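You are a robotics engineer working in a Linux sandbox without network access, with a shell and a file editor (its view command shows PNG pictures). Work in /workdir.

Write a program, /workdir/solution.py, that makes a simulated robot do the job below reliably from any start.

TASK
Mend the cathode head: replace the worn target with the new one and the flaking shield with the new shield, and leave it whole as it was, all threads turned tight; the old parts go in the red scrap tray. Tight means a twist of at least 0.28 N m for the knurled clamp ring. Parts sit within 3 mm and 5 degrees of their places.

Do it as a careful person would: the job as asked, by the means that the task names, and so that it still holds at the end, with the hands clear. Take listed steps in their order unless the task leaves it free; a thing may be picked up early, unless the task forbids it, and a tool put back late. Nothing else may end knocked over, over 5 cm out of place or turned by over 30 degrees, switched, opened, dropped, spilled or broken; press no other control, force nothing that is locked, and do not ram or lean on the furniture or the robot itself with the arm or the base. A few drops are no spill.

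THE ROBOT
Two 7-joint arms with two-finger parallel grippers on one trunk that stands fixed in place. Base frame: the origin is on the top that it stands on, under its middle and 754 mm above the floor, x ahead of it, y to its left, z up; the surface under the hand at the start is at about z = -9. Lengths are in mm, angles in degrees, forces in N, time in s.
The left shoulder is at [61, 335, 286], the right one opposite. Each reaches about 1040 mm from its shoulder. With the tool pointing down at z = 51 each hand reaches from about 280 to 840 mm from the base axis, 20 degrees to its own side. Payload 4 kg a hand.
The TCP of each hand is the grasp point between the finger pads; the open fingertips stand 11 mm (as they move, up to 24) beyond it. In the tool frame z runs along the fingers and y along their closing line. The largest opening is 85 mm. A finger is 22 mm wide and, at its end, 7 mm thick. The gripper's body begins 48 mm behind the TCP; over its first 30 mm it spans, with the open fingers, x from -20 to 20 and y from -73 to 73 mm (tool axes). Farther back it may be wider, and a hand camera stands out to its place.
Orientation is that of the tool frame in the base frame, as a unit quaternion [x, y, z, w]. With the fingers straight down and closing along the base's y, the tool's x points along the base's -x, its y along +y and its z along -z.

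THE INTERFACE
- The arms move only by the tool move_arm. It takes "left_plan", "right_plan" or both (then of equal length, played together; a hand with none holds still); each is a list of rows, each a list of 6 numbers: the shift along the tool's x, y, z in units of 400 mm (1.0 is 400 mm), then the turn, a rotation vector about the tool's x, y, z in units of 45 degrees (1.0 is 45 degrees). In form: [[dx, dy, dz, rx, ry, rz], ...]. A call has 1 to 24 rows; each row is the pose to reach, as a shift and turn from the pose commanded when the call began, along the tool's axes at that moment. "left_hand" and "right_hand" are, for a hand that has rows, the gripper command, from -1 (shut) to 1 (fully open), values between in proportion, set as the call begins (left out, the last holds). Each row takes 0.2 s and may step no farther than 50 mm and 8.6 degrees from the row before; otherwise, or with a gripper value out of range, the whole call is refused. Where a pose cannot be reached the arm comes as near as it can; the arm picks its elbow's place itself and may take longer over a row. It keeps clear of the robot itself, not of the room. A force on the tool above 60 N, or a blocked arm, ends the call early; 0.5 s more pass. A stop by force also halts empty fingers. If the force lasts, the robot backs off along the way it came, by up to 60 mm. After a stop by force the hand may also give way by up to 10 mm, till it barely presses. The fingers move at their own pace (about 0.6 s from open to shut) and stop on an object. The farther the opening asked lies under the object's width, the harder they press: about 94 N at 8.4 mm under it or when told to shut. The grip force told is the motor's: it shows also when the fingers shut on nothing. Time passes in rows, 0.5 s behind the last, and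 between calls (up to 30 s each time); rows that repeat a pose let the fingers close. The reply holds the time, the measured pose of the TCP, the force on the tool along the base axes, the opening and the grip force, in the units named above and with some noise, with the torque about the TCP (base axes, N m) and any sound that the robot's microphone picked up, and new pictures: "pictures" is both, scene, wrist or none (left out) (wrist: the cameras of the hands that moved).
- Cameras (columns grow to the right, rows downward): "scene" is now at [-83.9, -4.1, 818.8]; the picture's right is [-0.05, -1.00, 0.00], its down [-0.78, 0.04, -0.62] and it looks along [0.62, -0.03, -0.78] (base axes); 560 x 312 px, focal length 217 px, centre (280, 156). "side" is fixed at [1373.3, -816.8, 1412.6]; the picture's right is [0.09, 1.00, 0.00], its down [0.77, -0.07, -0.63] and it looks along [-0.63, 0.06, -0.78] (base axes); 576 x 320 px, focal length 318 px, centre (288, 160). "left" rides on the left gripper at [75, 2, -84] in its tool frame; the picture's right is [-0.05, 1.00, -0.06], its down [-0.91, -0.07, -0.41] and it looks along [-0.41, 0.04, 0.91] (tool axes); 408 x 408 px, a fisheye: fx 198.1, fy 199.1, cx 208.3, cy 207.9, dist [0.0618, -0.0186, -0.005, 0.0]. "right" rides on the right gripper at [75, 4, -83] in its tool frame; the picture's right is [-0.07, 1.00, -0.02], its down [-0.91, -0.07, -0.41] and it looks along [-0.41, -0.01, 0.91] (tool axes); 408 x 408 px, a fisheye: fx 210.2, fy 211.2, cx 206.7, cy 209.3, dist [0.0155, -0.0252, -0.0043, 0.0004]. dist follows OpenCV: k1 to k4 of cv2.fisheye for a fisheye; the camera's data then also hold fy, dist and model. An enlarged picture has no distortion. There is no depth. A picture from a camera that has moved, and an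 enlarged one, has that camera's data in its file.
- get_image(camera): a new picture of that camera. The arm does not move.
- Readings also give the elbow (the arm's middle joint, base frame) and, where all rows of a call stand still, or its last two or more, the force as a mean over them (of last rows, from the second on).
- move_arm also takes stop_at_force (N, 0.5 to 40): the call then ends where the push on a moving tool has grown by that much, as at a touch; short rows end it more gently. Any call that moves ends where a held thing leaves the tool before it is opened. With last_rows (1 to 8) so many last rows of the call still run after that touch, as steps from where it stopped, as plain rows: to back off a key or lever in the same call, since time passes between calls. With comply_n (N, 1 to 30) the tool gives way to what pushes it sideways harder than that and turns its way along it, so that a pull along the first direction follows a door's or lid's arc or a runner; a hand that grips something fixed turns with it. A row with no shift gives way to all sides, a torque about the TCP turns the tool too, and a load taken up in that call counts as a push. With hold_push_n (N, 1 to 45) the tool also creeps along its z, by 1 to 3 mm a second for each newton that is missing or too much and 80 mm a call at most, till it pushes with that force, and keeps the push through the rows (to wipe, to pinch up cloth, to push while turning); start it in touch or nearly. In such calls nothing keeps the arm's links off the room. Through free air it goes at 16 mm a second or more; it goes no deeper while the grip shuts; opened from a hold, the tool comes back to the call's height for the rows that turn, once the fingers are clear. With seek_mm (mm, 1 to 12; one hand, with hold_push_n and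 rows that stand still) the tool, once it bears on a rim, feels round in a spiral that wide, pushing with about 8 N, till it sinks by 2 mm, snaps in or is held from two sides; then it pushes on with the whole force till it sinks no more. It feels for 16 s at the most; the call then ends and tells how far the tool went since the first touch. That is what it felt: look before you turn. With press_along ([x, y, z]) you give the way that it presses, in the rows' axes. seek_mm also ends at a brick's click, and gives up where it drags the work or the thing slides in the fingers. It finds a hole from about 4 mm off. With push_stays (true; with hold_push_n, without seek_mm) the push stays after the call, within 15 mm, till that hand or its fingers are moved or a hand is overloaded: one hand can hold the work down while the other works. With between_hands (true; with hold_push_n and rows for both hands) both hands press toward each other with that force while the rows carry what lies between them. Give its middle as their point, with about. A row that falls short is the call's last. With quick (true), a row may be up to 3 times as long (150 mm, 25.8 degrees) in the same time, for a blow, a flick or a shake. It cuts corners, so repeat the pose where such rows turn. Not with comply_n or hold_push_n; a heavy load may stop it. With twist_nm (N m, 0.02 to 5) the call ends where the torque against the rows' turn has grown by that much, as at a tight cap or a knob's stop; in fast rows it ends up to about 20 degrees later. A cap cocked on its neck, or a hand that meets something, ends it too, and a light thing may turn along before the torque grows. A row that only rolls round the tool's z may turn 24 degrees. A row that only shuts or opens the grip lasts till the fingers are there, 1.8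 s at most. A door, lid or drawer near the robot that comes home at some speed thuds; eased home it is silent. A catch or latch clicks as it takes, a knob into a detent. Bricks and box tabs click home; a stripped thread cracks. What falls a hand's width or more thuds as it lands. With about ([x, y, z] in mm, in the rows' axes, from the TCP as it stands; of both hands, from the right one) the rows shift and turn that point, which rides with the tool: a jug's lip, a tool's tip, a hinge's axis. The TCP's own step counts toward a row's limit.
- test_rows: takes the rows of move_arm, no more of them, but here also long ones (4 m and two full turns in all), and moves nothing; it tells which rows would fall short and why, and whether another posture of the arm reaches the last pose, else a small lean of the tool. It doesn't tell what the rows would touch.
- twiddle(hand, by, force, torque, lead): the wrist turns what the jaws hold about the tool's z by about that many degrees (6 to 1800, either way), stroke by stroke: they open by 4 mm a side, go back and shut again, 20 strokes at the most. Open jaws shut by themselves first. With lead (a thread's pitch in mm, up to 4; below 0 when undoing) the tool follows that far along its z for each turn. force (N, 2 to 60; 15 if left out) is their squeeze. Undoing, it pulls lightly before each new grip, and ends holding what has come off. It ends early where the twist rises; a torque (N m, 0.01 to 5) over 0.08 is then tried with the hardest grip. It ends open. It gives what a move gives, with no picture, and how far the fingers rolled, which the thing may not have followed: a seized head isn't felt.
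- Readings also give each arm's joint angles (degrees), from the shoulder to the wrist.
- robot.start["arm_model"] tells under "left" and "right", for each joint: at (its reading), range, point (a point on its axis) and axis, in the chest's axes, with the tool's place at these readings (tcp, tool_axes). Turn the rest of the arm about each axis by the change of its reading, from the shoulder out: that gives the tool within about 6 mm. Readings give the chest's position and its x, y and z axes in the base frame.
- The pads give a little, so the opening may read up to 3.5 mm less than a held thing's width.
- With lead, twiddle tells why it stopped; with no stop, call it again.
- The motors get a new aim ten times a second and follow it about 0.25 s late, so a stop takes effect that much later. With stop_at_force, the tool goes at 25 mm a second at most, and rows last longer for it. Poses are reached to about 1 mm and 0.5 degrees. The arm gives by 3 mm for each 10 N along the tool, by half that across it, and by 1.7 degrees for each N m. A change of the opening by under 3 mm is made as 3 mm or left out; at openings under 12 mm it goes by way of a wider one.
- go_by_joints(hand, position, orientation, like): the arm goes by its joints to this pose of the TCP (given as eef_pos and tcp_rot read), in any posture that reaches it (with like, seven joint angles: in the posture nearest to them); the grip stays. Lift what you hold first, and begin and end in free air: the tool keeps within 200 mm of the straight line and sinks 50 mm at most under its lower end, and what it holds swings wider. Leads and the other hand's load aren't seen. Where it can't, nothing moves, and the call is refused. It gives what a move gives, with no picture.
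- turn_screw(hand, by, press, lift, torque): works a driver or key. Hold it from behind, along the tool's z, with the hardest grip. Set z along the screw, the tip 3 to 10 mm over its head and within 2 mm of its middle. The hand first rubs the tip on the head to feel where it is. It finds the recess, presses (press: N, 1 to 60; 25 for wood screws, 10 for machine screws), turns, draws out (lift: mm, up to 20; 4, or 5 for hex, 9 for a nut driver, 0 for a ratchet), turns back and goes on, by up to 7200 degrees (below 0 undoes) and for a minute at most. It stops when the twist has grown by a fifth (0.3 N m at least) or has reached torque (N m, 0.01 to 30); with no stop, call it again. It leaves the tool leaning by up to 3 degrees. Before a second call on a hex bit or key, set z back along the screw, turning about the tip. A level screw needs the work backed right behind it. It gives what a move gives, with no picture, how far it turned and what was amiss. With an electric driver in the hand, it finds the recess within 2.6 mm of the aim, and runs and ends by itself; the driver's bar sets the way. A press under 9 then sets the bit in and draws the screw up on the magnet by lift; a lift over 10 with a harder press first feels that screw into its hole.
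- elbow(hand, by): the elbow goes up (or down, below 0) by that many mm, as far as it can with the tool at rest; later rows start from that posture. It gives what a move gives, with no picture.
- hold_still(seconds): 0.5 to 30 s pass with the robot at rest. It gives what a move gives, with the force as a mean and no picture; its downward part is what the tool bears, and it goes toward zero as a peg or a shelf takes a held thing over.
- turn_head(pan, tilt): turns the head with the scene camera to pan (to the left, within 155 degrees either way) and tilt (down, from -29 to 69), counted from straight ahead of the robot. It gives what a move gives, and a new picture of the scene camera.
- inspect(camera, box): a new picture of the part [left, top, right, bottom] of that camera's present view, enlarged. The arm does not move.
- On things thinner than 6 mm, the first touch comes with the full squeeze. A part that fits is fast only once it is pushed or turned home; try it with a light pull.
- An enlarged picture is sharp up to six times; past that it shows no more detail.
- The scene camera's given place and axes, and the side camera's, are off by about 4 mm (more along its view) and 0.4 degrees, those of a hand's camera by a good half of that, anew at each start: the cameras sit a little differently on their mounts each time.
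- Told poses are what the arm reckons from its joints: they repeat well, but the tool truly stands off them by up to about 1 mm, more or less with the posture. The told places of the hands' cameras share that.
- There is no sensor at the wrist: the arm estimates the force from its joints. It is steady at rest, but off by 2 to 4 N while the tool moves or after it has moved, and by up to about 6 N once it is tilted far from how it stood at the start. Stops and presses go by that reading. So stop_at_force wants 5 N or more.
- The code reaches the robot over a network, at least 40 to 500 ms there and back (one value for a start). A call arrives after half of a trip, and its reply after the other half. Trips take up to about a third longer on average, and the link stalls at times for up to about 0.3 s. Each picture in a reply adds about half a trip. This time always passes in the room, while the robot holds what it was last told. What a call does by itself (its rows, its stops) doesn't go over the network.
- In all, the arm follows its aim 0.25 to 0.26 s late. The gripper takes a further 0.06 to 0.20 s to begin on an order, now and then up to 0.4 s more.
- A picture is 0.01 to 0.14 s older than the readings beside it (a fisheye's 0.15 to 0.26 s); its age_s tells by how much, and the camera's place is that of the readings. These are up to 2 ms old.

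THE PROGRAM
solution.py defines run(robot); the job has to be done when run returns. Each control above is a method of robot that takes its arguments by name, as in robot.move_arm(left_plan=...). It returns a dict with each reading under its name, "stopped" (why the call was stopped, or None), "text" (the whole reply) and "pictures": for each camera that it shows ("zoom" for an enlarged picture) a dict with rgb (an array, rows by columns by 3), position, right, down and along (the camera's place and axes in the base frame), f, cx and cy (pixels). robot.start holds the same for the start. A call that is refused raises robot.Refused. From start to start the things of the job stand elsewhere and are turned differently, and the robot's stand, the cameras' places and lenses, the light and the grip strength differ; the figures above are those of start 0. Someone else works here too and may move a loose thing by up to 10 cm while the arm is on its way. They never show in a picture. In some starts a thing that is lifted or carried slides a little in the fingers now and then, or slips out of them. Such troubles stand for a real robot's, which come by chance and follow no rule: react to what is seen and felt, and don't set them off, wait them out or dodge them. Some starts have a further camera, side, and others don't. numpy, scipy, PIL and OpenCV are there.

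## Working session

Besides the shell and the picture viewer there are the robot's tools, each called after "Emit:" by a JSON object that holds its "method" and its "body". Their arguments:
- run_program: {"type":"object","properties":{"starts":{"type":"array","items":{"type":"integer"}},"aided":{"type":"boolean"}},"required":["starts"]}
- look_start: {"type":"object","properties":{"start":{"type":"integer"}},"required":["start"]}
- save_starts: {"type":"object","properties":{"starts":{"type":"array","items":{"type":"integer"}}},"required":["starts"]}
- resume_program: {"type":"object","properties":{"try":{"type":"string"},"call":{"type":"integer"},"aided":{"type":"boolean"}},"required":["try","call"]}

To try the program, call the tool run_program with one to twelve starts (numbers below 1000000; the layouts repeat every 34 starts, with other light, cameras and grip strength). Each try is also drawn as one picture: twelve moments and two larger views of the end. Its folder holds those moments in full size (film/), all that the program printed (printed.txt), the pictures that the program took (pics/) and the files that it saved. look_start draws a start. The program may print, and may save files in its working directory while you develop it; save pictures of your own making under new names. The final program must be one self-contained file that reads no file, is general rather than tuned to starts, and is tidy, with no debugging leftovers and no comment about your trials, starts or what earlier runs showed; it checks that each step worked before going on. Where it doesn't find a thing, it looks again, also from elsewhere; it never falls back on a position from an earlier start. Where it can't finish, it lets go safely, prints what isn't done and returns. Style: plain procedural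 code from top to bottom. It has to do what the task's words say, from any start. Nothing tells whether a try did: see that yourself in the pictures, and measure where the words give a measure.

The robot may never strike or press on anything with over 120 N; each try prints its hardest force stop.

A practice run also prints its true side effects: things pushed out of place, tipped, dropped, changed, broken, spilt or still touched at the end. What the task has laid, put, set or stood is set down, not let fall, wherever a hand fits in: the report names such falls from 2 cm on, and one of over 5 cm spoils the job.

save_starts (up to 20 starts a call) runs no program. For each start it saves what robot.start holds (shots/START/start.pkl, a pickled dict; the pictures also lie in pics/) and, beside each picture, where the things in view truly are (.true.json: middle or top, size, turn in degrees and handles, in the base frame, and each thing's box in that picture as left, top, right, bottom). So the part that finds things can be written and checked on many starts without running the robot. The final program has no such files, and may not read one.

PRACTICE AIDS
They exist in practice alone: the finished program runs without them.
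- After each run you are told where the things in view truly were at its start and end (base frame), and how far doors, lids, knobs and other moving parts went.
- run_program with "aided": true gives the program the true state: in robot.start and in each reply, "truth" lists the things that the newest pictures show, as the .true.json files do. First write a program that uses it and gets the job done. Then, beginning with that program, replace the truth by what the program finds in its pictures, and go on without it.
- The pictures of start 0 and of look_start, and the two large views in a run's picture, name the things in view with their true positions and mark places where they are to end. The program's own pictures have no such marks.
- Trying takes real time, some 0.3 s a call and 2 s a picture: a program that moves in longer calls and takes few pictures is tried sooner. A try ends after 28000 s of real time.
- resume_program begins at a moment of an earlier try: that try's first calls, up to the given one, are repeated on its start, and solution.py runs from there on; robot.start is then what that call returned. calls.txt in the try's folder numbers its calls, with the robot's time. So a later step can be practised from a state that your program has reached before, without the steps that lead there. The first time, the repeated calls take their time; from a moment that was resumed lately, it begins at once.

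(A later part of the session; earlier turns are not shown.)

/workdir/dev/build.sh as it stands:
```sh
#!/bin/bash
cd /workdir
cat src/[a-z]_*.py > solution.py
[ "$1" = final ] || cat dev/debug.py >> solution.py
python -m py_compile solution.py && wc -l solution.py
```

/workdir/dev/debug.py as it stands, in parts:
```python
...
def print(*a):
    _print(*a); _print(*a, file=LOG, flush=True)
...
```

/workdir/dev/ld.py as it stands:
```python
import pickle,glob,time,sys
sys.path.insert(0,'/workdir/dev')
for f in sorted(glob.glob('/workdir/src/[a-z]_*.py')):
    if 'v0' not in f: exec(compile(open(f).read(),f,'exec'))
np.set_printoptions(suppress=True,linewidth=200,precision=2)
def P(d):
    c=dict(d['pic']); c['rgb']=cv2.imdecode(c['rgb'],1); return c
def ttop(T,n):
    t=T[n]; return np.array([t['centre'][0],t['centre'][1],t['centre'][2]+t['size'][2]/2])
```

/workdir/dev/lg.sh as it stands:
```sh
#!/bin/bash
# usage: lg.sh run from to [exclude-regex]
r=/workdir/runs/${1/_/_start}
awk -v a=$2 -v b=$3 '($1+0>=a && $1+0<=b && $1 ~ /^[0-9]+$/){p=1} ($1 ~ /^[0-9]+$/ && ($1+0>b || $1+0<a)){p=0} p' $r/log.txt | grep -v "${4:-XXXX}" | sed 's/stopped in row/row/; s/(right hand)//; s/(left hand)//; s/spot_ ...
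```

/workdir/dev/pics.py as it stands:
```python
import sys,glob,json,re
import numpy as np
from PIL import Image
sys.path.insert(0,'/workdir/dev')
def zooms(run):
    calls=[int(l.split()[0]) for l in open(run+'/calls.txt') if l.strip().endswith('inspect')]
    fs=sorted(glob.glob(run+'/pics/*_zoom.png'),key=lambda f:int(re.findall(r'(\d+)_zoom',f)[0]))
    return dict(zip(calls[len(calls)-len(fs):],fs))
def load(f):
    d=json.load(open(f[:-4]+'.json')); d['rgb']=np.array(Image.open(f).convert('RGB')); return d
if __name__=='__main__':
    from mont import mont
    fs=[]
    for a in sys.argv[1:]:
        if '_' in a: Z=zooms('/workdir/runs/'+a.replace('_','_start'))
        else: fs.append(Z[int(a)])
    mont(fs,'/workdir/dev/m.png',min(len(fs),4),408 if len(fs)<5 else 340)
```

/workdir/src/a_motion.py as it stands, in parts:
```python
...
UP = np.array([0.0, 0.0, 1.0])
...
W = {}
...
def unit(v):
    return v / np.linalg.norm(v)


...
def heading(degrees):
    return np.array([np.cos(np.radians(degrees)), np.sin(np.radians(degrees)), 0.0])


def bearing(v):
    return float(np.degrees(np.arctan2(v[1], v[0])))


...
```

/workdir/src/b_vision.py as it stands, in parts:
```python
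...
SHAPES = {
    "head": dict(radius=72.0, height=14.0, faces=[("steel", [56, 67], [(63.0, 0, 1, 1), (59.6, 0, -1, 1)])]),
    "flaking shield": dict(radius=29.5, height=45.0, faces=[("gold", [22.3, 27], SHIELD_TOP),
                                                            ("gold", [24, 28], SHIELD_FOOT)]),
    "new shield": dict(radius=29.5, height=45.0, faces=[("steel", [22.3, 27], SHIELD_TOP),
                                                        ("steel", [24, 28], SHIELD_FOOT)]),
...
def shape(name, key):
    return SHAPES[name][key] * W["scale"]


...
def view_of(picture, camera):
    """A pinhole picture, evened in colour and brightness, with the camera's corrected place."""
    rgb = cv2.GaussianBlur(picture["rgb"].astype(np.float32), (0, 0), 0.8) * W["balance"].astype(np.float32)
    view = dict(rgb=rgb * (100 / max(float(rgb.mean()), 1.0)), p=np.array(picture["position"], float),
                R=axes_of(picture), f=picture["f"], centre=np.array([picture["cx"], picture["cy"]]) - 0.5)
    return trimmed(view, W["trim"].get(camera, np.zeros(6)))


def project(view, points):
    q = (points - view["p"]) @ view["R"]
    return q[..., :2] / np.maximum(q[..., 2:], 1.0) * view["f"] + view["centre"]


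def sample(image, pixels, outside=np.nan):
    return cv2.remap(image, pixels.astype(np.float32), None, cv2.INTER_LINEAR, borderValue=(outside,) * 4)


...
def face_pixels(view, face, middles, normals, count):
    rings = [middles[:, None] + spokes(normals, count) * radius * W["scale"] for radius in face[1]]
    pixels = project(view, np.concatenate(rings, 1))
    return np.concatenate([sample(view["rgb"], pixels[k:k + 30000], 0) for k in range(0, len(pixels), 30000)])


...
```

```bash
cd /workdir && W=210 dev/lg.sh 037_85 130 330 "still_there\|> sight\|> release" | head -120
```

```text
 131 270 measure_hold left -> True (worn target,[-0.73 -0.03 17.37],[-0. 0. -1.]) q [0.98] w 36.9
 132 270 move {'stop_at_f': '6'} [829.8, 82.9, 40.0] R(az27,lean25.2) F [-0.5, 0.1, 1.1] T -0.09 w 36.9 g 22.2 row 24 : FORCE
 133 276 move {'left_hand': '0.10'} [829.8, 83.0, 39.8] R(az27,lean25.2) F [-0.3, -0.1, 0.6] T -0.11 w 47.1 g 0.0 
 137 284 sight_tray left -> None {[885.22 62.89 0. ],[87.77 57.51],175.03}
 139 286 flaking shield [925.98 50.04 50.12] 40 -> True [926.06 49.79 49.41] tilt 0.3 q [0.87] TRUE [926.0, 50.0] [6.0, 49.0] tilt 0 yaw -37.0
 141 288 worn target [835.83 85.92 23.98] 40 -> True [839.52 87.7 16.44] tilt 0.1 q [1.0] TRUE [839.0, 88.0] [6.0, 16.0] tilt 0 yaw 23.0
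 141 288 > mount new target 1.00
 143 291 new target [571.37 -10.17 15.13] 40 -> True [570.73 -10.41 15.18] tilt 0.3 q [1.0] TRUE [571.0, -10.0] [2.0, 12.0] tilt 0 yaw -33.0
 143 291 plan_grip left new target head -> (0.01,[570.77 -10.38 31.67],R(az-34,lean0.2)) 
 143 291 plan_grip right new target head -> (2.74,[569.83 -10.87 31.64],R(az32,lean3.0)) 
 143 291 > fetch left new target head
 143 291 plan_grip left new target head -> (0.01,[570.77 -10.38 31.67],R(az-34,lean0.2)) 
 145 296 new target [570.73 -10.41 15.18] 16 -> True [570.63 -10.38 14.15] tilt 0.2 q [1.0] TRUE [571.0, -10.0] [2.0, 12.0] tilt 0 yaw -33.0
 147 298 move {'stop_at_f': '8'} [570.8, -10.3, 30.5] R(az-34,lean0.3) F [0.9, 0.1, 2.2] T 0.02 w 50.1 g 0.0 
 148 299 move {'left_hand': '-0.25'} [571.0, -10.5, 31.0] R(az-34,lean0.3) F [0.9, 0.0, 2.3] T 0.02 w 36.9 g 22.1 
 150 302 measure_hold left -> True (new target,[-1.16 0.26 17.51],[0.01 0.01 -1. ]) q [0.93] w 36.9
 153 302 move {} [635.3, 55.7, 81.6] R(az-26,lean0.4) F [0.3, 0.4, -0.1] T -0.15 w 32.1 g 0.1 row 8 : the held thing left the tool; the commanded pose is now the measured one
 154 305 move {'left_hand': '0.18'} [635.2, 55.6, 81.4] R(az-26,lean0.3) F [0.2, 0.4, 0.0] T -0.14 w 50.1 g 0.1 
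Trying again: the new target is not in the fingers
 154 306 > mount new target 1.00
 157 310 new target [634.08 55.88 14.18] 40 -> False TRUE [619.0, 16.0] [-5.0, 45.0] tilt 90 yaw -34.0
 158 310 new target [634.08 55.88 14.18] 130 -> False TRUE [619.0, 16.0] [-5.0, 45.0] tilt 90 yaw -34.0
 160 313 new target [634.08 55.88 14.18] 175 -> False TRUE [619.0, 16.0] [-5.0, 45.0] tilt 90 yaw -34.0
 162 313 spot_tumbled left view new target [634.08 55.88 14.18] -> False TRUE [619.0, 16.0] [-5.0, 45.0] tilt 90 yaw -34.0
 164 321 new target [634.08 55.88 14.18] 175 -> False TRUE [619.0, 16.0] [-5.0, 45.0] tilt 90 yaw -34.0
 166 321 spot_tumbled left view new target [634.08 55.88 14.18] -> True [620.01 5.61 8.09][0.56 0.83 -0.01] q [0.79] TRUE [619.0, 16.0] [-5.0, 45.0] tilt 90 yaw -34.0
 166 321 plan_grip left new target head -> (363.32,[631.26 22.14 20.68],R(az56,lean33.0)) 
 166 321 plan_grip right new target head -> (450.82,[619.96 5.57 21.9 ],R(az56,lean0.1)) 
 166 321 > move_part new target board
 166 321 plan_grip left new target board -> (236.28,[619.96 5.57 21.9 ],R(az56,lean0.1)) 
 166 321 plan_grip right new target board -> (235.37,[619.96 5.57 21.9 ],R(az56,lean0.1)) 
 166 321 > fetch left new target board
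 166 321 plan_grip left new target board -> (236.28,[619.96 5.57 21.9 ],R(az56,lean0.1)) 
 168 334 new target [623.02 10.03 8.02] 16 -> False TRUE [619.0, 16.0] [-5.0, 45.0] tilt 90 yaw -34.0
 170 336 move {'stop_at_f': '8'} [619.9, 5.8, 22.5] R(az56,lean0.2) F [1.0, -0.3, 3.6] T -0.04 w 50.1 g 0.0 
 171 339 move {'left_hand': '-0.25'} [620.3, 5.5, 24.6] R(az56,lean0.0) F [1.2, 0.2, 5.3] T 0.03 w 36.3 g 17.7 
 173 341 measure_hold left -> False (new target,[5.28 -0. 16.58],[1. -0. 0.01]) q [] w 36.3
 173 341 > set_down left board
 177 348 measure_hold left -> False (new target,[5.28 -0. 16.58],[1. -0. 0.01]) q [] w 36.3
 178 348 move {'stop_at_f': '6'} [542.5, 7.1, 24.0] R(az-34,lean54.7) F [-0.1, -0.5, 1.0] T 0.2 w 36.3 g 18.2 row 11 : FORCE
 179 351 move {'left_hand': '0.10'} [542.6, 7.1, 24.0] R(az-34,lean54.9) F [0.4, 0.0, 1.2] T 0.11 w 46.5 g 0.0 
 183 360 new target [556.26 -2.15 18.74] 40 -> False TRUE [544.0, 6.0] [2.0, 12.0] tilt 180 yaw -95.0
 184 360 new target [556.26 -2.15 18.74] 130 -> False TRUE [544.0, 6.0] [2.0, 12.0] tilt 180 yaw -95.0
 186 362 new target [556.26 -2.15 14.18] 175 -> False TRUE [544.0, 6.0] [2.0, 12.0] tilt 180 yaw -95.0
 187 362 spot_tumbled left view new target [556.26 -2.15 14.18] -> True [543.37 7.58 -1.37][-0.17 0.18 -0.97] q [0.95] TRUE [544.0, 6.0] [2.0, 12.0] tilt 180 yaw -95.0
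 187 362 plan_grip left new target head -> (541.79,[544.19 6.88 22.24],R(az-49,lean0.4)) 
 187 362 plan_grip right new target head -> (548.98,[543.72 6.36 22.21],R(az140,lean1.7)) 
 187 362 > move_part new target board
 187 362 plan_grip left new target board -> (325.96,[541.14 10.35 23.77],R(az131,lean18.0)) 
 187 362 plan_grip right new target board -> (324.98,[540.17 9.32 23.75],R(az139,lean18.1)) 
 187 362 > fetch left new target board
 187 362 plan_grip left new target board -> (325.96,[541.14 10.35 23.77],R(az131,lean18.0)) 
 190 374 new target [542.49 8.54 -6.56] 16 -> True [547.21 1.96 -1.45] tilt 179.9 q [1.0] TRUE [544.0, 6.0] [2.0, 12.0] tilt 180 yaw -95.0
 190 374 plan_grip left new target board -> (141.63,[549.12 -7.63 27.36],R(az-79,lean33.0)) 
 193 383 new target [547.21 1.96 -1.45] 16 -> True [544.39 6.27 2.22] tilt 179.1 q [0.94] TRUE [544.0, 6.0] [2.0, 12.0] tilt 180 yaw -95.0
 195 385 move {'stop_at_f': '8'} [546.2, -3.6, 29.9] R(az-79,lean32.7) F [-1.2, 0.9, 0.9] T -0.27 w 50.4 g 0.1 
 196 386 move {'left_hand': '-0.25'} [546.3, -3.6, 30.9] R(az-79,lean32.7) F [-0.8, 0.8, 0.9] T -0.29 w 36.9 g 18.2 
 197 387 move {} [546.7, -3.5, 47.3] R(az-79,lean32.6) F [-0.2, 0.0, -1.3] T -0.26 w 32.4 g 0.0 row 5 : the held thing left the tool; the commanded pose is now the measured one
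 198 389 move {'left_hand': '0.18'} [546.7, -3.5, 47.2] R(az-79,lean32.6) F [-0.2, 0.1, -1.4] T -0.26 w 50.4 g 0.0 
Trying again: the new target is not in the fingers
 198 390 > mount new target 1.00
 201 394 new target [544.74 6.32 14.18] 40 -> False TRUE [545.0, 6.0] [2.0, 12.0] tilt 180 yaw -95.0
 202 394 new target [544.74 6.32 14.18] 130 -> False TRUE [545.0, 6.0] [2.0, 12.0] tilt 180 yaw -95.0
 204 396 new target [544.74 6.32 14.18] 175 -> False TRUE [545.0, 6.0] [2.0, 12.0] tilt 180 yaw -95.0
 205 396 spot_tumbled left view new target [544.74 6.32 14.18] -> True [545.32 7.85 -0.51][0.02 0.21 -0.98] q [0.99] TRUE [545.0, 6.0] [2.0, 12.0] tilt 180 yaw -95.0
 205 396 plan_grip left new target head -> (510.02,[545.12 8.84 23.67],R(az86,lean6.0)) 
 205 396 plan_grip right new target head -> (505.53,[545.79 8.76 23.67],R(az80,lean6.0)) 
 205 396 > move_part new target board
 205 396 plan_grip left new target board -> (277.11,[545.34 12.5 24.47],R(az86,lean21.0)) 
 205 396 plan_grip right new target board -> (280.26,[546.43 12.37 24.47],R(az80,lean21.0)) 
 205 396 > fetch left new target board
 205 396 plan_grip left new target board -> (277.11,[545.34 12.5 24.47],R(az86,lean21.0)) 
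 207 405 new target [545.45 8.96 -5.74] 16 -> True [544.94 6.53 2.46] tilt 179.6 q [1.0] TRUE [545.0, 6.0] [2.0, 12.0] tilt 180 yaw -95.0
 207 405 plan_grip left new target board -> (74.54,[554.54 8.63 31.25],R(az11,lean33.0)) 
 209 410 new target [544.94 6.53 2.46] 16 -> True [544.86 6.59 2.02] tilt 179.1 q [0.86] TRUE [545.0, 6.0] [2.0, 12.0] tilt 180 yaw -95.0
 211 412 move {'stop_at_f': '8'} [554.6, 8.3, 39.1] R(az12,lean32.9) F [0.5, 0.8, 2.0] T -0.17 w 50.4 g 0.1 row 4 : FORCE
Trying again: the fingers met something on the way to the new target
 211 413 > mount new target 1.00
 214 418 clamp ring [512.76 88.05 24.86] 40 -> False TRUE [559.0, 63.0] [2.0, 23.0] tilt 0 yaw 61.0
 215 418 clamp ring [512.76 88.05 24.86] 130 -> True [558.74 63.17 19.53] tilt 2.3 q [1.0] TRUE [559.0, 63.0] [2.0, 23.0] tilt 0 yaw 61.0
 217 421 flaking shield [926.06 49.79 49.41] 40 -> True [925.45 49.84 50.58] tilt 0.3 q [0.85] TRUE [926.0, 50.0] [6.0, 49.0] tilt 0 yaw -37.0
 219 425 new shield [471.96 -63.79 45.32] 40 -> True [472.01 -63.91 45.98] tilt 1.5 q [0.93] TRUE [472.0, -64.0] [2.0, 45.0] tilt 0 yaw -74.0
 221 428 worn target [839.52 87.7 16.44] 40 -> True [839. 87.33 16.37] tilt 0.1 q [1.0] TRUE [839.0, 88.0] [6.0, 16.0] tilt 0 yaw 23.0
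 223 431 new target [544.86 6.59 2.02] 40 -> True [545.07 9.35 -5.43] tilt 166.6 q [0.97] TRUE [545.0, 6.0] [2.0, 12.0] tilt 180 yaw -95.0
 223 431 plan_grip left new target head -> (502.04,[545.65 8.02 23.72],R(az87,lean3.3)) 
 223 431 plan_grip right new target head -> (484.55,[544.87 8.02 23.73],R(az95,lean3.1)) 
 223 431 > move_part new target board
 223 431 plan_grip left new target board -> (279.78,[545.92 12.42 24.83],R(az87,lean21.0)) 
 223 431 plan_grip right new target board -> (257.51,[544.49 12.4 24.83],R(az95,lean21.0)) 
 223 431 > fetch left new target board
 223 431 plan_grip left new target board -> (279.78,[545.92 12.42 24.83],R(az87,lean21.0)) 
 225 438 new target [545.07 9.35 -5.43] 16 -> True [544.94 6.11 1.99] tilt 179.6 q [1.0] TRUE [545.0, 6.0] [2.0, 12.0] tilt 180 yaw -95.0
 225 438 plan_grip left new target board -> (79.76,[546.93 -3.33 30.84],R(az-79,lean33.0)) 
 228 447 new target [544.94 6.11 1.99] 16 -> True [545.25 6.39 2.34] tilt 179.1 q [0.94] TRUE [545.0, 6.0] [2.0, 12.0] tilt 180 yaw -95.0
 230 448 move {'stop_at_f': '8'} [547.0, -3.2, 30.6] R(az-79,lean32.8) F [-1.8, 1.0, 0.7] T -0.33 w 50.4 g 0.1 
 231 450 move {'left_hand': '-0.25'} [547.2, -3.5, 31.1] R(az-79,lean32.7) F [-1.6, 0.8, 1.3] T -0.32 w 36.3 g 21.7 
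 232 451 move {} [547.5, -3.5, 47.2] R(az-79,lean32.6) F [-0.3, 1.0, 0.9] T -0.47 w 32.1 g 0.0 row 5 : the held thing left the tool; the commanded pose is now the measured one
 233 452 move {'left_hand': '0.18'} [547.6, -3.5, 47.3] R(az-79,lean32.6) F [-0.2, 1.0, 1.0] T -0.46 w 50.1 g 0.1 
Trying again: the new target is not in the fingers
 233 453 > mount new target 1.00
 236 458 new target [545.62 6.35 14.18] 40 -> False TRUE [546.0, 7.0] [2.0, 12.0] tilt 180 yaw -96.0
 237 458 new target [545.62 6.35 14.18] 130 -> False TRUE [546.0, 7.0] [2.0, 12.0] tilt 180 yaw -96.0
 239 460 new target [545.62 6.35 14.18] 175 -> True [545.11 7.14 4.58] tilt 3.6 q [1.0] TRUE [546.0, 7.0] [2.0, 12.0] tilt 180 yaw -96.0
 240 460 new target [545.11 7.14 4.58] 20 -> False TRUE [546.0, 7.0] [2.0, 12.0] tilt 180 yaw -96.0
 241 460 spot_tumbled left view new target [545.62 6.35 14.18] -> True [545.4 8. -2.22][-0.01 0.19 -0.98] q [0.96] TRUE [546.0, 7.0] [2.0, 12.0] tilt 180 yaw -96.0
 241 460 plan_grip left new target head -> (592.12,[545.97 9.97 22.17],R(az87,lean9.1)) 
 241 460 plan_grip right new target head -> (577.47,[545.01 9.97 22.18],R(az95,lean9.0)) 
 241 460 > move_part new target board
 241 460 plan_grip left new target board -> (361.04,[546.14 12.82 22.7 ],R(az87,lean21.0)) 
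 241 460 plan_grip right new target board -> (341.40,[544.76 12.81 22.7 ],R(az95,lean21.0)) 
 241 460 > fetch left new target board
 241 460 plan_grip left new target board -> (361.04,[546.14 12.82 22.7 ],R(az87,lean21.0)) 
 243 469 new target [545.36 9.03 -7.47] 16 -> True [545.34 6.64 2.28] tilt 179.5 q [1.0] TRUE [546.0, 7.0] [2.0, 12.0] tilt 180 yaw -96.0
 243 469 plan_grip left new target board -> (79.76,[547.35 -2.78 31.14],R(az-79,lean33.0)) 
 246 477 new target [545.34 6.64 2.28] 16 -> True [545.41 6.8 2.16] tilt 179.1 q [0.93] TRUE [546.0, 7.0] [2.0, 12.0] tilt 180 yaw -96.0
 248 479 move {'stop_at_f': '8'} [546.9, -3.2, 30.8] R(az-79,lean33.0) F [-1.2, 1.2, 1.2] T -0.31 w 50.1 g 0.1 
 249 480 move {'left_hand': '-0.25'} [546.9, -3.2, 30.5] R(az-79,lean33.0) F [-1.3, 0.7, 1.2] T -0.31 w 36.9 g 22.4 
 251 483 measure_hold left -> True (new target,[11.83 0.33 41.24],[0.61 0.01 0.79]) q [0.54] w 36.9
 251 483 > set_down left board
 255 490 measure_hold left -> False (new target,[11.83 0.33 41.24],[0.61 0.01 0.79]) q [] w 36.9
```

View /workdir/runs/037_start85/film.png

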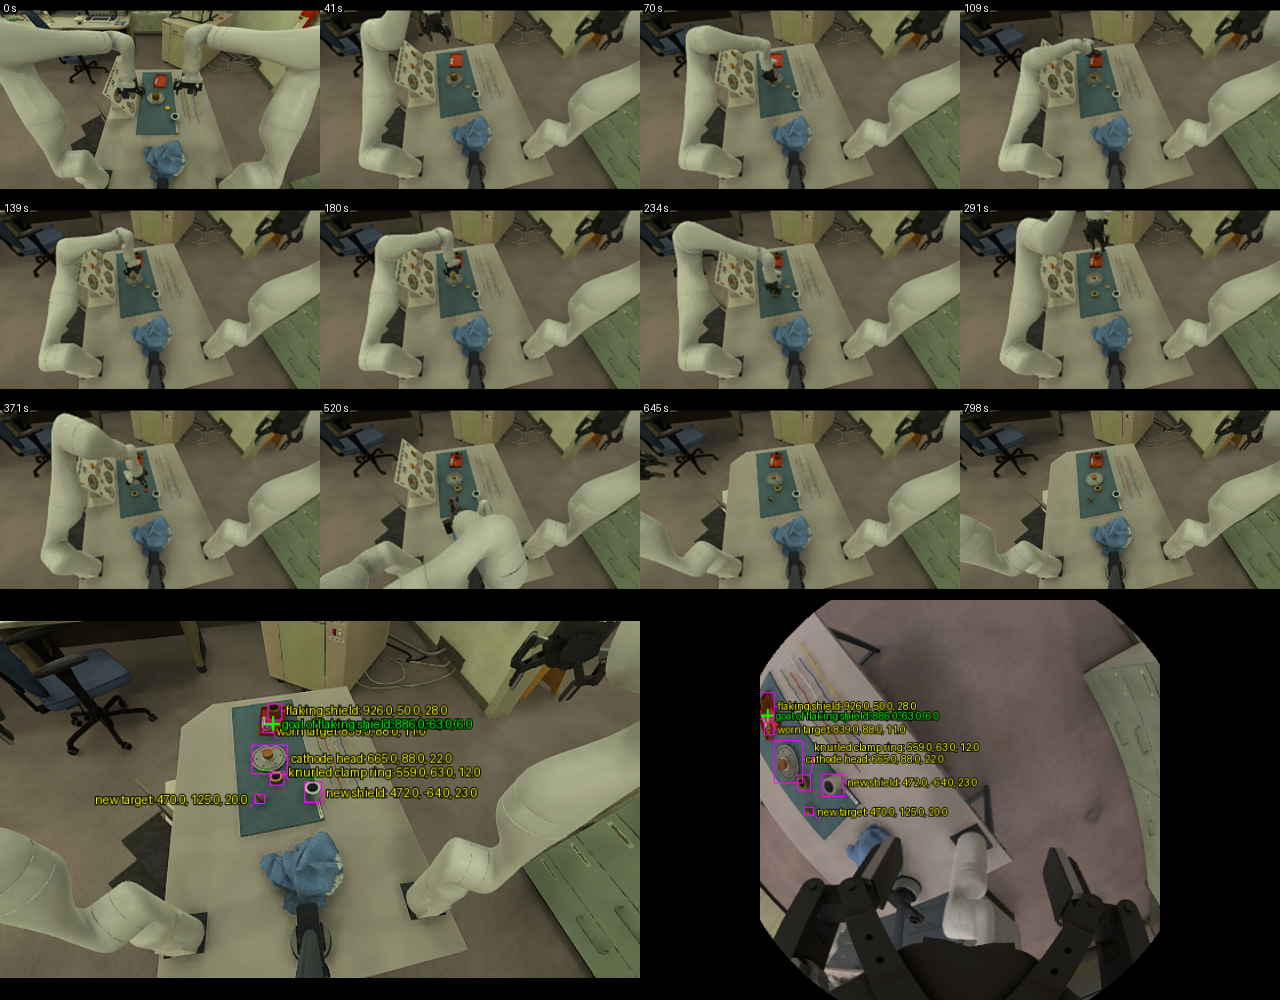

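```bash
cd /workdir && python dev/pics.py 037_85 157 162 166 168 173 177 187 190 193 251 255 && W=200 dev/lg.sh 037_85 255 300 "still_there\|> sight\|> release" | head -30
```

```text
 255 490 measure_hold left -> False (new target,[11.83 0.33 41.24],[0.61 0.01 0.79]) q [] w 36.9
 256 490 move {'stop_at_f': '6'} [455.6, 141.4, 32.2] R(az-58,lean52.4) F [1.3, 0.8, 2.0] T 0.03 w 36.9 g 21.6 row 11 : FORCE
 257 493 move {'left_hand': '0.10'} [455.6, 141.4, 32.0] R(az-58,lean52.4) F [1.5, 0.5, 1.4] T 0.03 w 46.8 g 0.1 
 261 501 new target [476.71 107.55 16.41] 40 -> False TRUE [470.0, 125.0] [0.0, 41.0] tilt 90 yaw -148.0
 262 501 new target [476.71 107.55 16.41] 130 -> False TRUE [470.0, 125.0] [0.0, 41.0] tilt 90 yaw -148.0
 264 504 new target [476.71 107.55 14.18] 175 -> False TRUE [470.0, 125.0] [0.0, 41.0] tilt 90 yaw -148.0
 266 504 spot_tumbled left view new target [476.71 107.55 14.18] -> False TRUE [470.0, 125.0] [0.0, 41.0] tilt 90 yaw -148.0
 268 510 new target [476.71 107.55 14.18] 175 -> False TRUE [470.0, 125.0] [0.0, 41.0] tilt 90 yaw -148.0
 269 510 spot_tumbled left view new target [476.71 107.55 14.18] -> False TRUE [470.0, 125.0] [0.0, 41.0] tilt 90 yaw -148.0
 271 520 new target [476.71 107.55 14.18] 175 -> False TRUE [470.0, 125.0] [0.0, 41.0] tilt 90 yaw -148.0
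 274 520 spot_tumbled left view new target [476.71 107.55 14.18] -> False TRUE [470.0, 125.0] [0.0, 41.0] tilt 90 yaw -148.0
 276 528 new target [456.23 59.16 14.18] 175 -> False TRUE [470.0, 125.0] [0.0, 41.0] tilt 90 yaw -148.0
 276 528 spot_tumbled left view new target [456.23 59.16 14.18] -> False TRUE [470.0, 125.0] [0.0, 41.0] tilt 90 yaw -148.0
 278 532 new target [456.23 59.16 14.18] 175 -> False TRUE [470.0, 125.0] [0.0, 41.0] tilt 90 yaw -148.0
 279 532 spot_tumbled left view new target [456.23 59.16 14.18] -> False TRUE [470.0, 125.0] [0.0, 41.0] tilt 90 yaw -148.0
 281 539 new target [456.23 59.16 14.18] 175 -> False TRUE [470.0, 125.0] [0.0, 41.0] tilt 90 yaw -148.0
 284 539 spot_tumbled left view new target [456.23 59.16 14.18] -> False TRUE [470.0, 125.0] [0.0, 41.0] tilt 90 yaw -148.0
 286 547 new target [436.14 298.32 14.18] 175 -> False TRUE [470.0, 125.0] [0.0, 41.0] tilt 90 yaw -148.0
 288 547 spot_tumbled left view new target [436.14 298.32 14.18] -> False TRUE [470.0, 125.0] [0.0, 41.0] tilt 90 yaw -148.0
 290 554 new target [436.14 298.32 14.18] 175 -> False TRUE [470.0, 125.0] [0.0, 41.0] tilt 90 yaw -148.0
 293 554 spot_tumbled left view new target [436.14 298.32 14.18] -> False TRUE [470.0, 125.0] [0.0, 41.0] tilt 90 yaw -148.0
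 295 558 new target [436.14 298.32 14.18] 175 -> False TRUE [470.0, 125.0] [0.0, 41.0] tilt 90 yaw -148.0
 298 558 spot_tumbled left view new target [436.14 298.32 14.18] -> False TRUE [470.0, 125.0] [0.0, 41.0] tilt 90 yaw -148.0
 300 564 new target [695.39 79.26 14.18] 175 -> False TRUE [470.0, 125.0] [0.0, 41.0] tilt 90 yaw -148.0
```

View /workdir/dev/m.png

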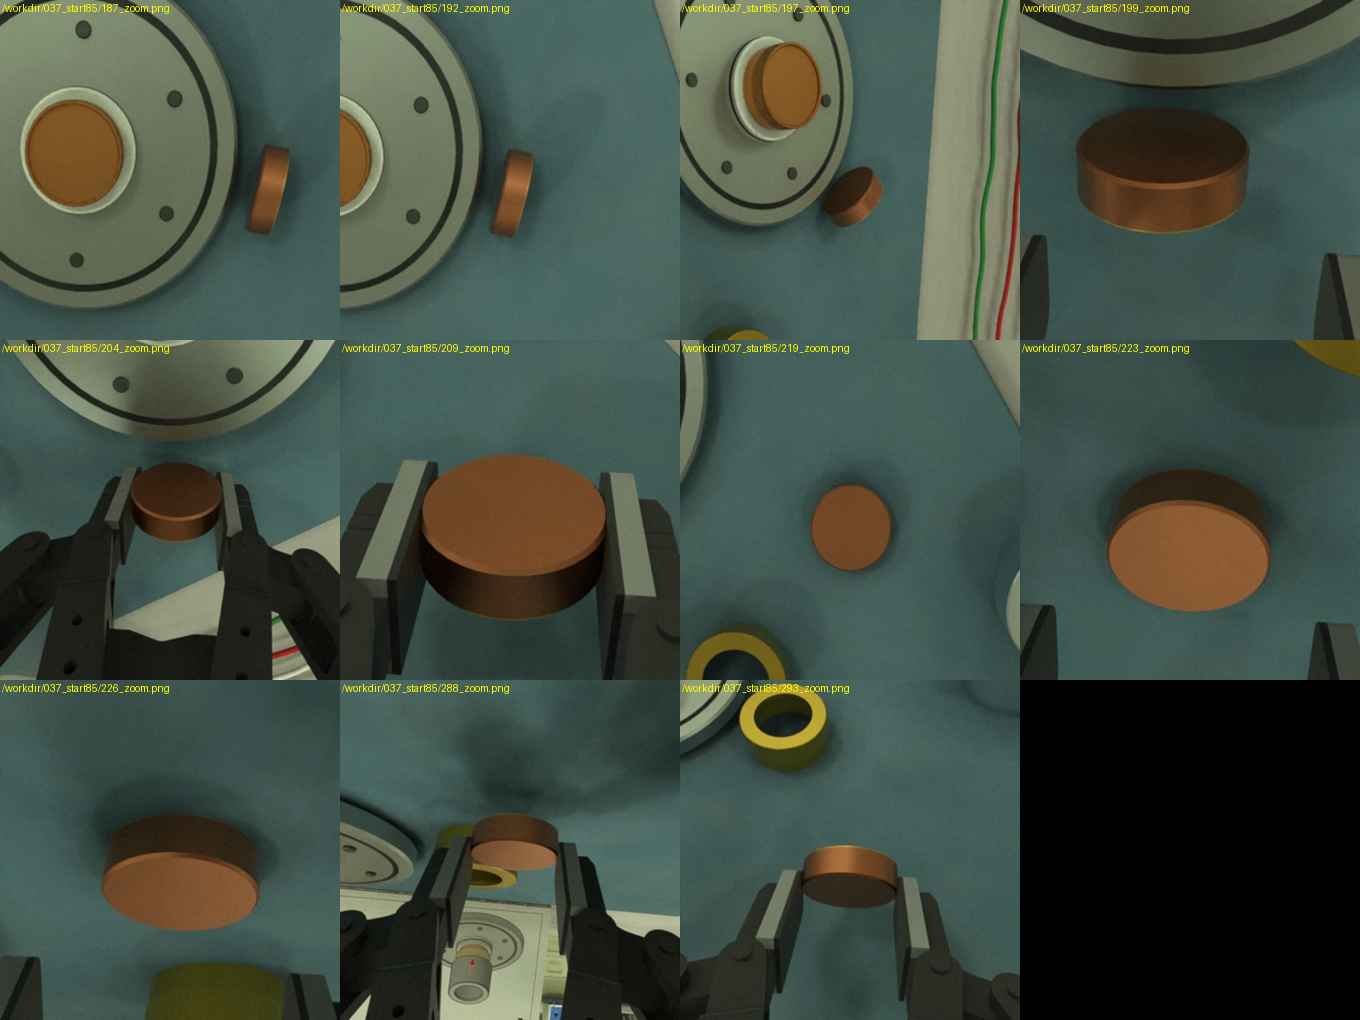

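```bash
cd /workdir && grep -n "heard\|stopped in" runs/037_start85/log.txt | awk '$2>258' | cut -c1-200 | head; awk '$1>=259 && $1<=345' runs/037_start85/joints.txt | sed 's/\.[0-9]//g' | cut -c1-110
```

```text
288: 327   620      move {'left_hand': '0.18'} [702.3, 371.1, 81.1] R(az12,lean31.7) F [1.6, 0.4, 0.7] T -0.17 w 50.1 g 0.0  heard: thud
259 left [-33, 49, -40, 140, 37, -30, 30] [455, 141, 103] [321, 509, 563] 
260 left [10, 21, -28, 70, 9, 96, -9] [431, 132, 380] [207, 310, 679] 
263 left [10, 21, -28, 70, 9, 96, -8] [431, 132, 379] [207, 310, 679] 
267 left [-46, 11, 4, 94, -32, 102, 34] [344, 418, 378] [117, 397, 697] 
270 left [-23, -34, -92, 93, 9, 88, 4] [144, 44, 379] [-168, 245, 630] 
275 left [-111, -31, -110, 67, -26, 103, 27] [414, 88, 379] [127, 115, 641] 
277 left [-175, -23, -109, 93, -40, 117, 56] [359, 379, 379] [230, 303, 670] SHORT
280 left [-63, -6, -167, 100, 32, 94, -35] [135, 56, 374] [23, 295, 703] SHORT
285 left [-52, 24, -86, 85, 22, 97, -27] [386, 302, 379] [151, 469, 672] 
289 left [-29, 39, -36, 46, 7, 117, -7] [502, 402, 377] [289, 465, 611] SHORT
294 left [-14, 37, -19, 45, 3, 117, -3] [513, 359, 380] [302, 399, 623] SHORT
299 left [16, 43, -19, 30, 14, 106, -5] [609, 113, 380] [337, 253, 593] 
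303 left [-45, 26, -26, 75, -28, 86, 18] [529, 373, 379] [182, 464, 665] 
308 left [43, 31, -50, 74, 57, 106, -40] [374, -22, 381] [222, 186, 647] 
311 left [45, 50, -35, 16, 29, 117, -6] [434, -127, 382] [290, 102, 554] 
313 left [-33, 29, -52, 78, -16, 82, 10] [475, 157, 381] [226, 449, 653] 
315 left [96, 22, -11, 78, 41, 94, -31] [147, -111, 382] [47, 173, 675] 
317 left [8, 45, 29, 26, -20, 115, 7] [625, 320, 378] [360, 294, 578] 
322 left [-30, 20, 38, 85, -45, 101, 39] [416, 535, 379] [185, 411, 679] 
324 left [34, 23, -37, 82, 47, 102, -39] [409, 110, 381] [196, 245, 675] 
327 left [-40, 60, -46, 79, 16, 36, -6] [702, 371, 81] [332, 568, 498] 
329 left [-39, 61, -45, 80, 16, 34, -6] [703, 362, 66] [339, 567, 492] 
330 left [-36, 63, -43, 81, 17, 30, -7] [706, 348, 35] [356, 561, 475] 
331 left [-36, 63, -43, 81, 17, 30, -7] [706, 348, 34] [356, 561, 475] 
332 left [-36, 63, -43, 81, 17, 30, -7] [706, 348, 34] [356, 561, 475] 
333 left [-37, 57, -45, 79, 14, 37, -7] [706, 349, 103] [335, 551, 516] 
334 left [-1, 49, -4, 16, 4, 117, -0] [649, 341, 378] [380, 345, 558] 
337 left [-1, 49, -4, 16, 4, 117, -0] [649, 341, 378] [379, 344, 559] 
339 left [-54, 21, 1, 80, -38, 92, 29] [444, 549, 379] [144, 455, 679] 
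341 left [23, 28, -49, 78, 54, 106, -42] [453, 124, 380] [246, 259, 656] 
343 left [-7, 49, -45, 24, 35, 117, -10] [625, 320, 379] [371, 378, 565] 
345 left [-95, 30, -63, 83, -13, 82, 7] [416, 535, 379] [30, 539, 650] 
```

```bash
cd /workdir && cat > dev/t16.py <<'E'
exec(open('/workdir/dev/ld.py').read())
from pics import zooms, load
import re,os,glob,pickle,collections
D=collections.defaultdict(list)
for run in sorted(glob.glob('/workdir/runs/*')):
    if not os.path.exists(run+'/log.txt') or not os.path.exists(run+'/snaps.pkl'): continue
    L=open(run+'/log.txt').read()
    if 'find_kit' not in L: continue
    S=pickle.load(open(run+'/snaps.pkl','rb')); Z=zooms(run)
    for m in re.finditer(r'^ *(\d+) +\d+ +spot_in view (new target|clamp ring) \[.*?\] (\d+) -> True \[(.*?)\] tilt ([\d.]+).*tilt 0 ',L,re.M):
        c=int(m.group(1)); name=m.group(2)
        if c not in Z or float(m.group(5))>8: continue
        W.update(S[max(k for k in S if k<=c)])
        top=np.array(m.group(4).split(),float); v=view_of(load(Z[c]),W['hand']); face=SHAPES[name]['faces'][0]
        def add(key,px):
            px=np.median(px,0); D[key].append((px[0],px[1]/px[0],px[2]/px[1],px[1]**2/px[0]/max(px[2],.1),run[-11:],c))
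        add(name+' top',face_pixels(v,face,top[None],UP[None],24)[0])
        if m.group(3)=='16' and top[2]<W['floor']+30:
            b=bearing(v['p']-top)
            if unit(v['p']-top)[2]>0.9: continue
            pts=np.array([top+shape(name,'radius')*heading(b+a)-z*UP for a in range(-30,31,5) for z in (4,5,6,7)])
            add(name+' wall',sample(v['rgb'],project(v,pts)[None],0)[0])
for n,l in D.items():
    a=np.array([x[:4] for x in l]); print(n,len(l))
    for k,t in enumerate('red g/r b/g yellow'.split()): print('  ',t,np.percentile(a[:,k],[0,2,10,50,90,98,100]))
E
python dev/t16.py
```

```text
clamp ring top 207
   red [101.47 118.56 126.42 143.86 170.55 200.79 228.67]
   g/r [0.71 0.72 0.73 0.77 0.8  0.81 0.82]
   b/g [0.23 0.24 0.3  0.38 0.47 0.51 0.55]
   yellow [1.38 1.51 1.61 2.   2.61 3.05 3.33]
new target top 155
   red [105.92 111.61 121.59 155.62 189.34 237.68 256.64]
   g/r [0.7  0.72 0.73 0.77 0.81 0.83 0.84]
   b/g [0.11 0.13 0.22 0.34 0.41 0.46 0.5 ]
   yellow [1.54 1.71 1.91 2.29 3.38 6.09 6.95]
new target wall 65
   red [ 37.47  39.57  46.85  59.48 112.97 142.26 151.89]
   g/r [0.53 0.57 0.6  0.81 0.86 0.96 1.  ]
   b/g [0.62 0.67 0.72 0.82 0.89 0.99 1.03]
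   yellow [0.73 0.76 0.82 0.95 1.05 1.15 1.22]
clamp ring wall 67
   red [53.54 58.74 60.78 66.97 72.64 74.1  74.61]
   g/r [0.84 1.01 1.02 1.06 1.1  1.13 1.13]
   b/g [0.48 0.49 0.52 0.62 0.69 0.72 0.74]
   yellow [1.43 1.45 1.56 1.72 2.01 2.14 2.22]
```

```bash
cd /workdir && W=200 dev/lg.sh 037_85 325 328 "plan_grip" | head -5; cat dev/x_flip.py dev/resume.py; grep -n "faces\|face\b" src/*.py | cut -c1-140
```

```text
 325 620 new target [675.29 318.42 14.18] 175 -> True [710.89 340.71 22.35] tilt 32.9 q [0.98] TRUE [470.0, 125.0] [0.0, 41.0] tilt 90 yaw -148.0
 326 620 new target [710.89 340.71 22.35] 20 -> True [712.05 341.63 21.83] tilt 32.6 q [0.99] TRUE [470.0, 125.0] [0.0, 41.0] tilt 90 yaw -148.0
 326 620 > fetch left new target head
 327 620 move {'left_hand': '0.18'} [702.3, 371.1, 81.1] R(az12,lean31.7) F [1.6, 0.4, 0.7] T -0.17 w 50.1 g 0.0 heard: thud
 328 627 new target [712.05 341.63 21.83] 16 -> False TRUE [470.0, 125.0] [0.0, 41.0] tilt 90 yaw -148.0
def flip(hand, name, lean0, lean1, roll):
    locate(name)
    fetch(hand, name, "board"); set_down(hand, "board")
    locate(name)
    az = bearing(top_of(name) - shoulder(hand)) + roll
    width = 2 * shape(name, "radius")
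    p, R = grip_pose(name, top_of(name), UP, frame(az, lean0))
    travel(hand, clear_of(name, p, R, 22), R, width + PLAY)
    go(hand, p, R, step=4, stop_at_force=8)
    fingers(hand, width - 8)
    p, R = pose(hand)
    W["held"] = (name, R.T @ (top_of(name) - p), R.T @ UP)
    place = top_of(name)
    go(hand, p + 70 * UP, step=10)
    R = frame(az, lean1)
    go(hand, p + 90 * UP, R)
    p = flat(place) + (W["floor"] + half_height(name, R @ W["held"][2]) + 2) * UP - R @ middle_of(name, *W["held"][1:])
    low = (p + hand_points(width) @ R.T)[:, 2].min()
    go(hand, p + max(W["floor"] + 3 - low, 0) * UP, R, step=4, stop_at_force=6)
    fingers(hand, width + PLAY)
    W["held"] = None
    go(hand, p + 90 * UP, step=10)
    _log("FLIPPED", name)
_begin2 = begin
def begin(robot):
    _begin2(robot)
    DBG["depth"] += 1
    for a in FLIPS: flip(W["hand"], *a)
    DBG["depth"] -= 1
    DBG["snaps"][DBG["calls"]] = None
def tighten_ring(): raise Stuck("end of test")
import sys,pickle,base64,os
run,call=sys.argv[1],int(sys.argv[2])
S=pickle.load(open(f'/workdir/runs/{run}/snaps.pkl','rb'))
if call not in S: print({k:v['n'] for k,v in S.items()}); sys.exit()
os.system('/workdir/dev/build.sh')
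open('/workdir/solution.py','a').write(f'''
def begin(robot):
    import base64
    W.update(pickle.loads(base64.b64decode({base64.b64encode(pickle.dumps(S[call]))!r})), robot=robot, reply=robot.start)
    W.setdefault("clinging", {{"clamp ring"}} if W["n"] <= 4 else set()); W.setdefault("unseen", set())
    for l in W["lens"].values(): l["rgb"]=np.zeros((408,408,3) if "dist" in l else (312,560,3))
    if "scene" not in W["lens"]: W["lens"]["scene"]=robot.r.get_image(camera="scene")["pictures"]["scene"]
    DBG["skip"]=W["n"]; DBG["calls"]={call}
'''+(open(sys.argv[3]).read() if len(sys.argv)>3 else ''))
src/b_vision.py:1:# Shapes at scale 1. A part's pose is the middle of its top face and its axis (the head's: the flange's top).
src/b_vision.py:3:# A circle: radius, depth under the face, sign of the brightness step outward (0: either), weight.
src/b_vision.py:7:    "head": dict(radius=72.0, height=14.0, faces=[("steel", [56, 67], [(63.0, 0, 1, 1), (59.6, 0, -1, 1)])]),
src/b_vision.py:8:    "flaking shield": dict(radius=29.5, height=45.0, faces=[("gold", [22.3, 27], SHIELD_TOP),
src/b_vision.py:10:    "new shield": dict(radius=29.5, height=45.0, faces=[("steel", [22.3, 27], SHIELD_TOP),
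src/b_vision.py:12:    "clamp ring": dict(radius=25.0, height=22.0, faces=[("gold", [19, 23], [(16.94, 0, 0, 1), (25.1, 0.45, 0, 0.6)]),
src/b_vision.py:14:    "worn target": dict(radius=19.0, height=11.0, faces=[
src/b_vision.py:16:    "new target": dict(radius=19.0, height=11.0, faces=[("gold", [4, 10, 15], [(19.05, 0, 0, 1)]), TARGET_FOOT]),
src/b_vision.py:185:def face_pixels(view, face, middles, normals, count):
src/b_vision.py:186:    rings = [middles[:, None] + spokes(normals, count) * radius * W["scale"] for radius in face[1]]
src/b_vision.py:191:def colour_share(view, face, middles, normals, count):
src/b_vision.py:194:    return has_colour(face[0], face_pixels(view, face, middles, normals, count)).mean(1)
src/b_vision.py:201:    for face, sign in zip(SHAPES[name]["faces"], (1, -1)):
src/b_vision.py:207:        middles = middles[colour_share(view, face, middles + half * usual, usual[None], 5) > 0.17]
src/b_vision.py:209:        keep = colour_share(view, face, middles, normals, 5) > 0.6 * share
src/b_vision.py:210:        starts = likeliest(view, face[2], middles[keep], normals[keep], step, 8) if keep.any() else []
src/b_vision.py:211:        fits = sorted((fit(view, face[2], *start, 1.3 * step, tilt_spread) for start in starts), key=lambda f: -f[2])
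src/b_vision.py:213:            fits[:3] = [polish(view, face[2], fitted, sign * guess[1], tilt_spread) for fitted in fits[:3]]
src/b_vision.py:215:            if quality > least and colour_share(view, face, middle[None], normal[None], 24)[0] > share:
src/c_look.py:180:            face = top - (sign < 0) * shape(name, "height") * axis
src/c_look.py:181:            found.append((quality + confirmed(closer, rims, face, sign * axis), top, axis))
src/c_look.py:243:    azimuth, flange, sights = bearing(top_of("head") - shoulder(hand)), SHAPES["head"]["faces"][0], []
```

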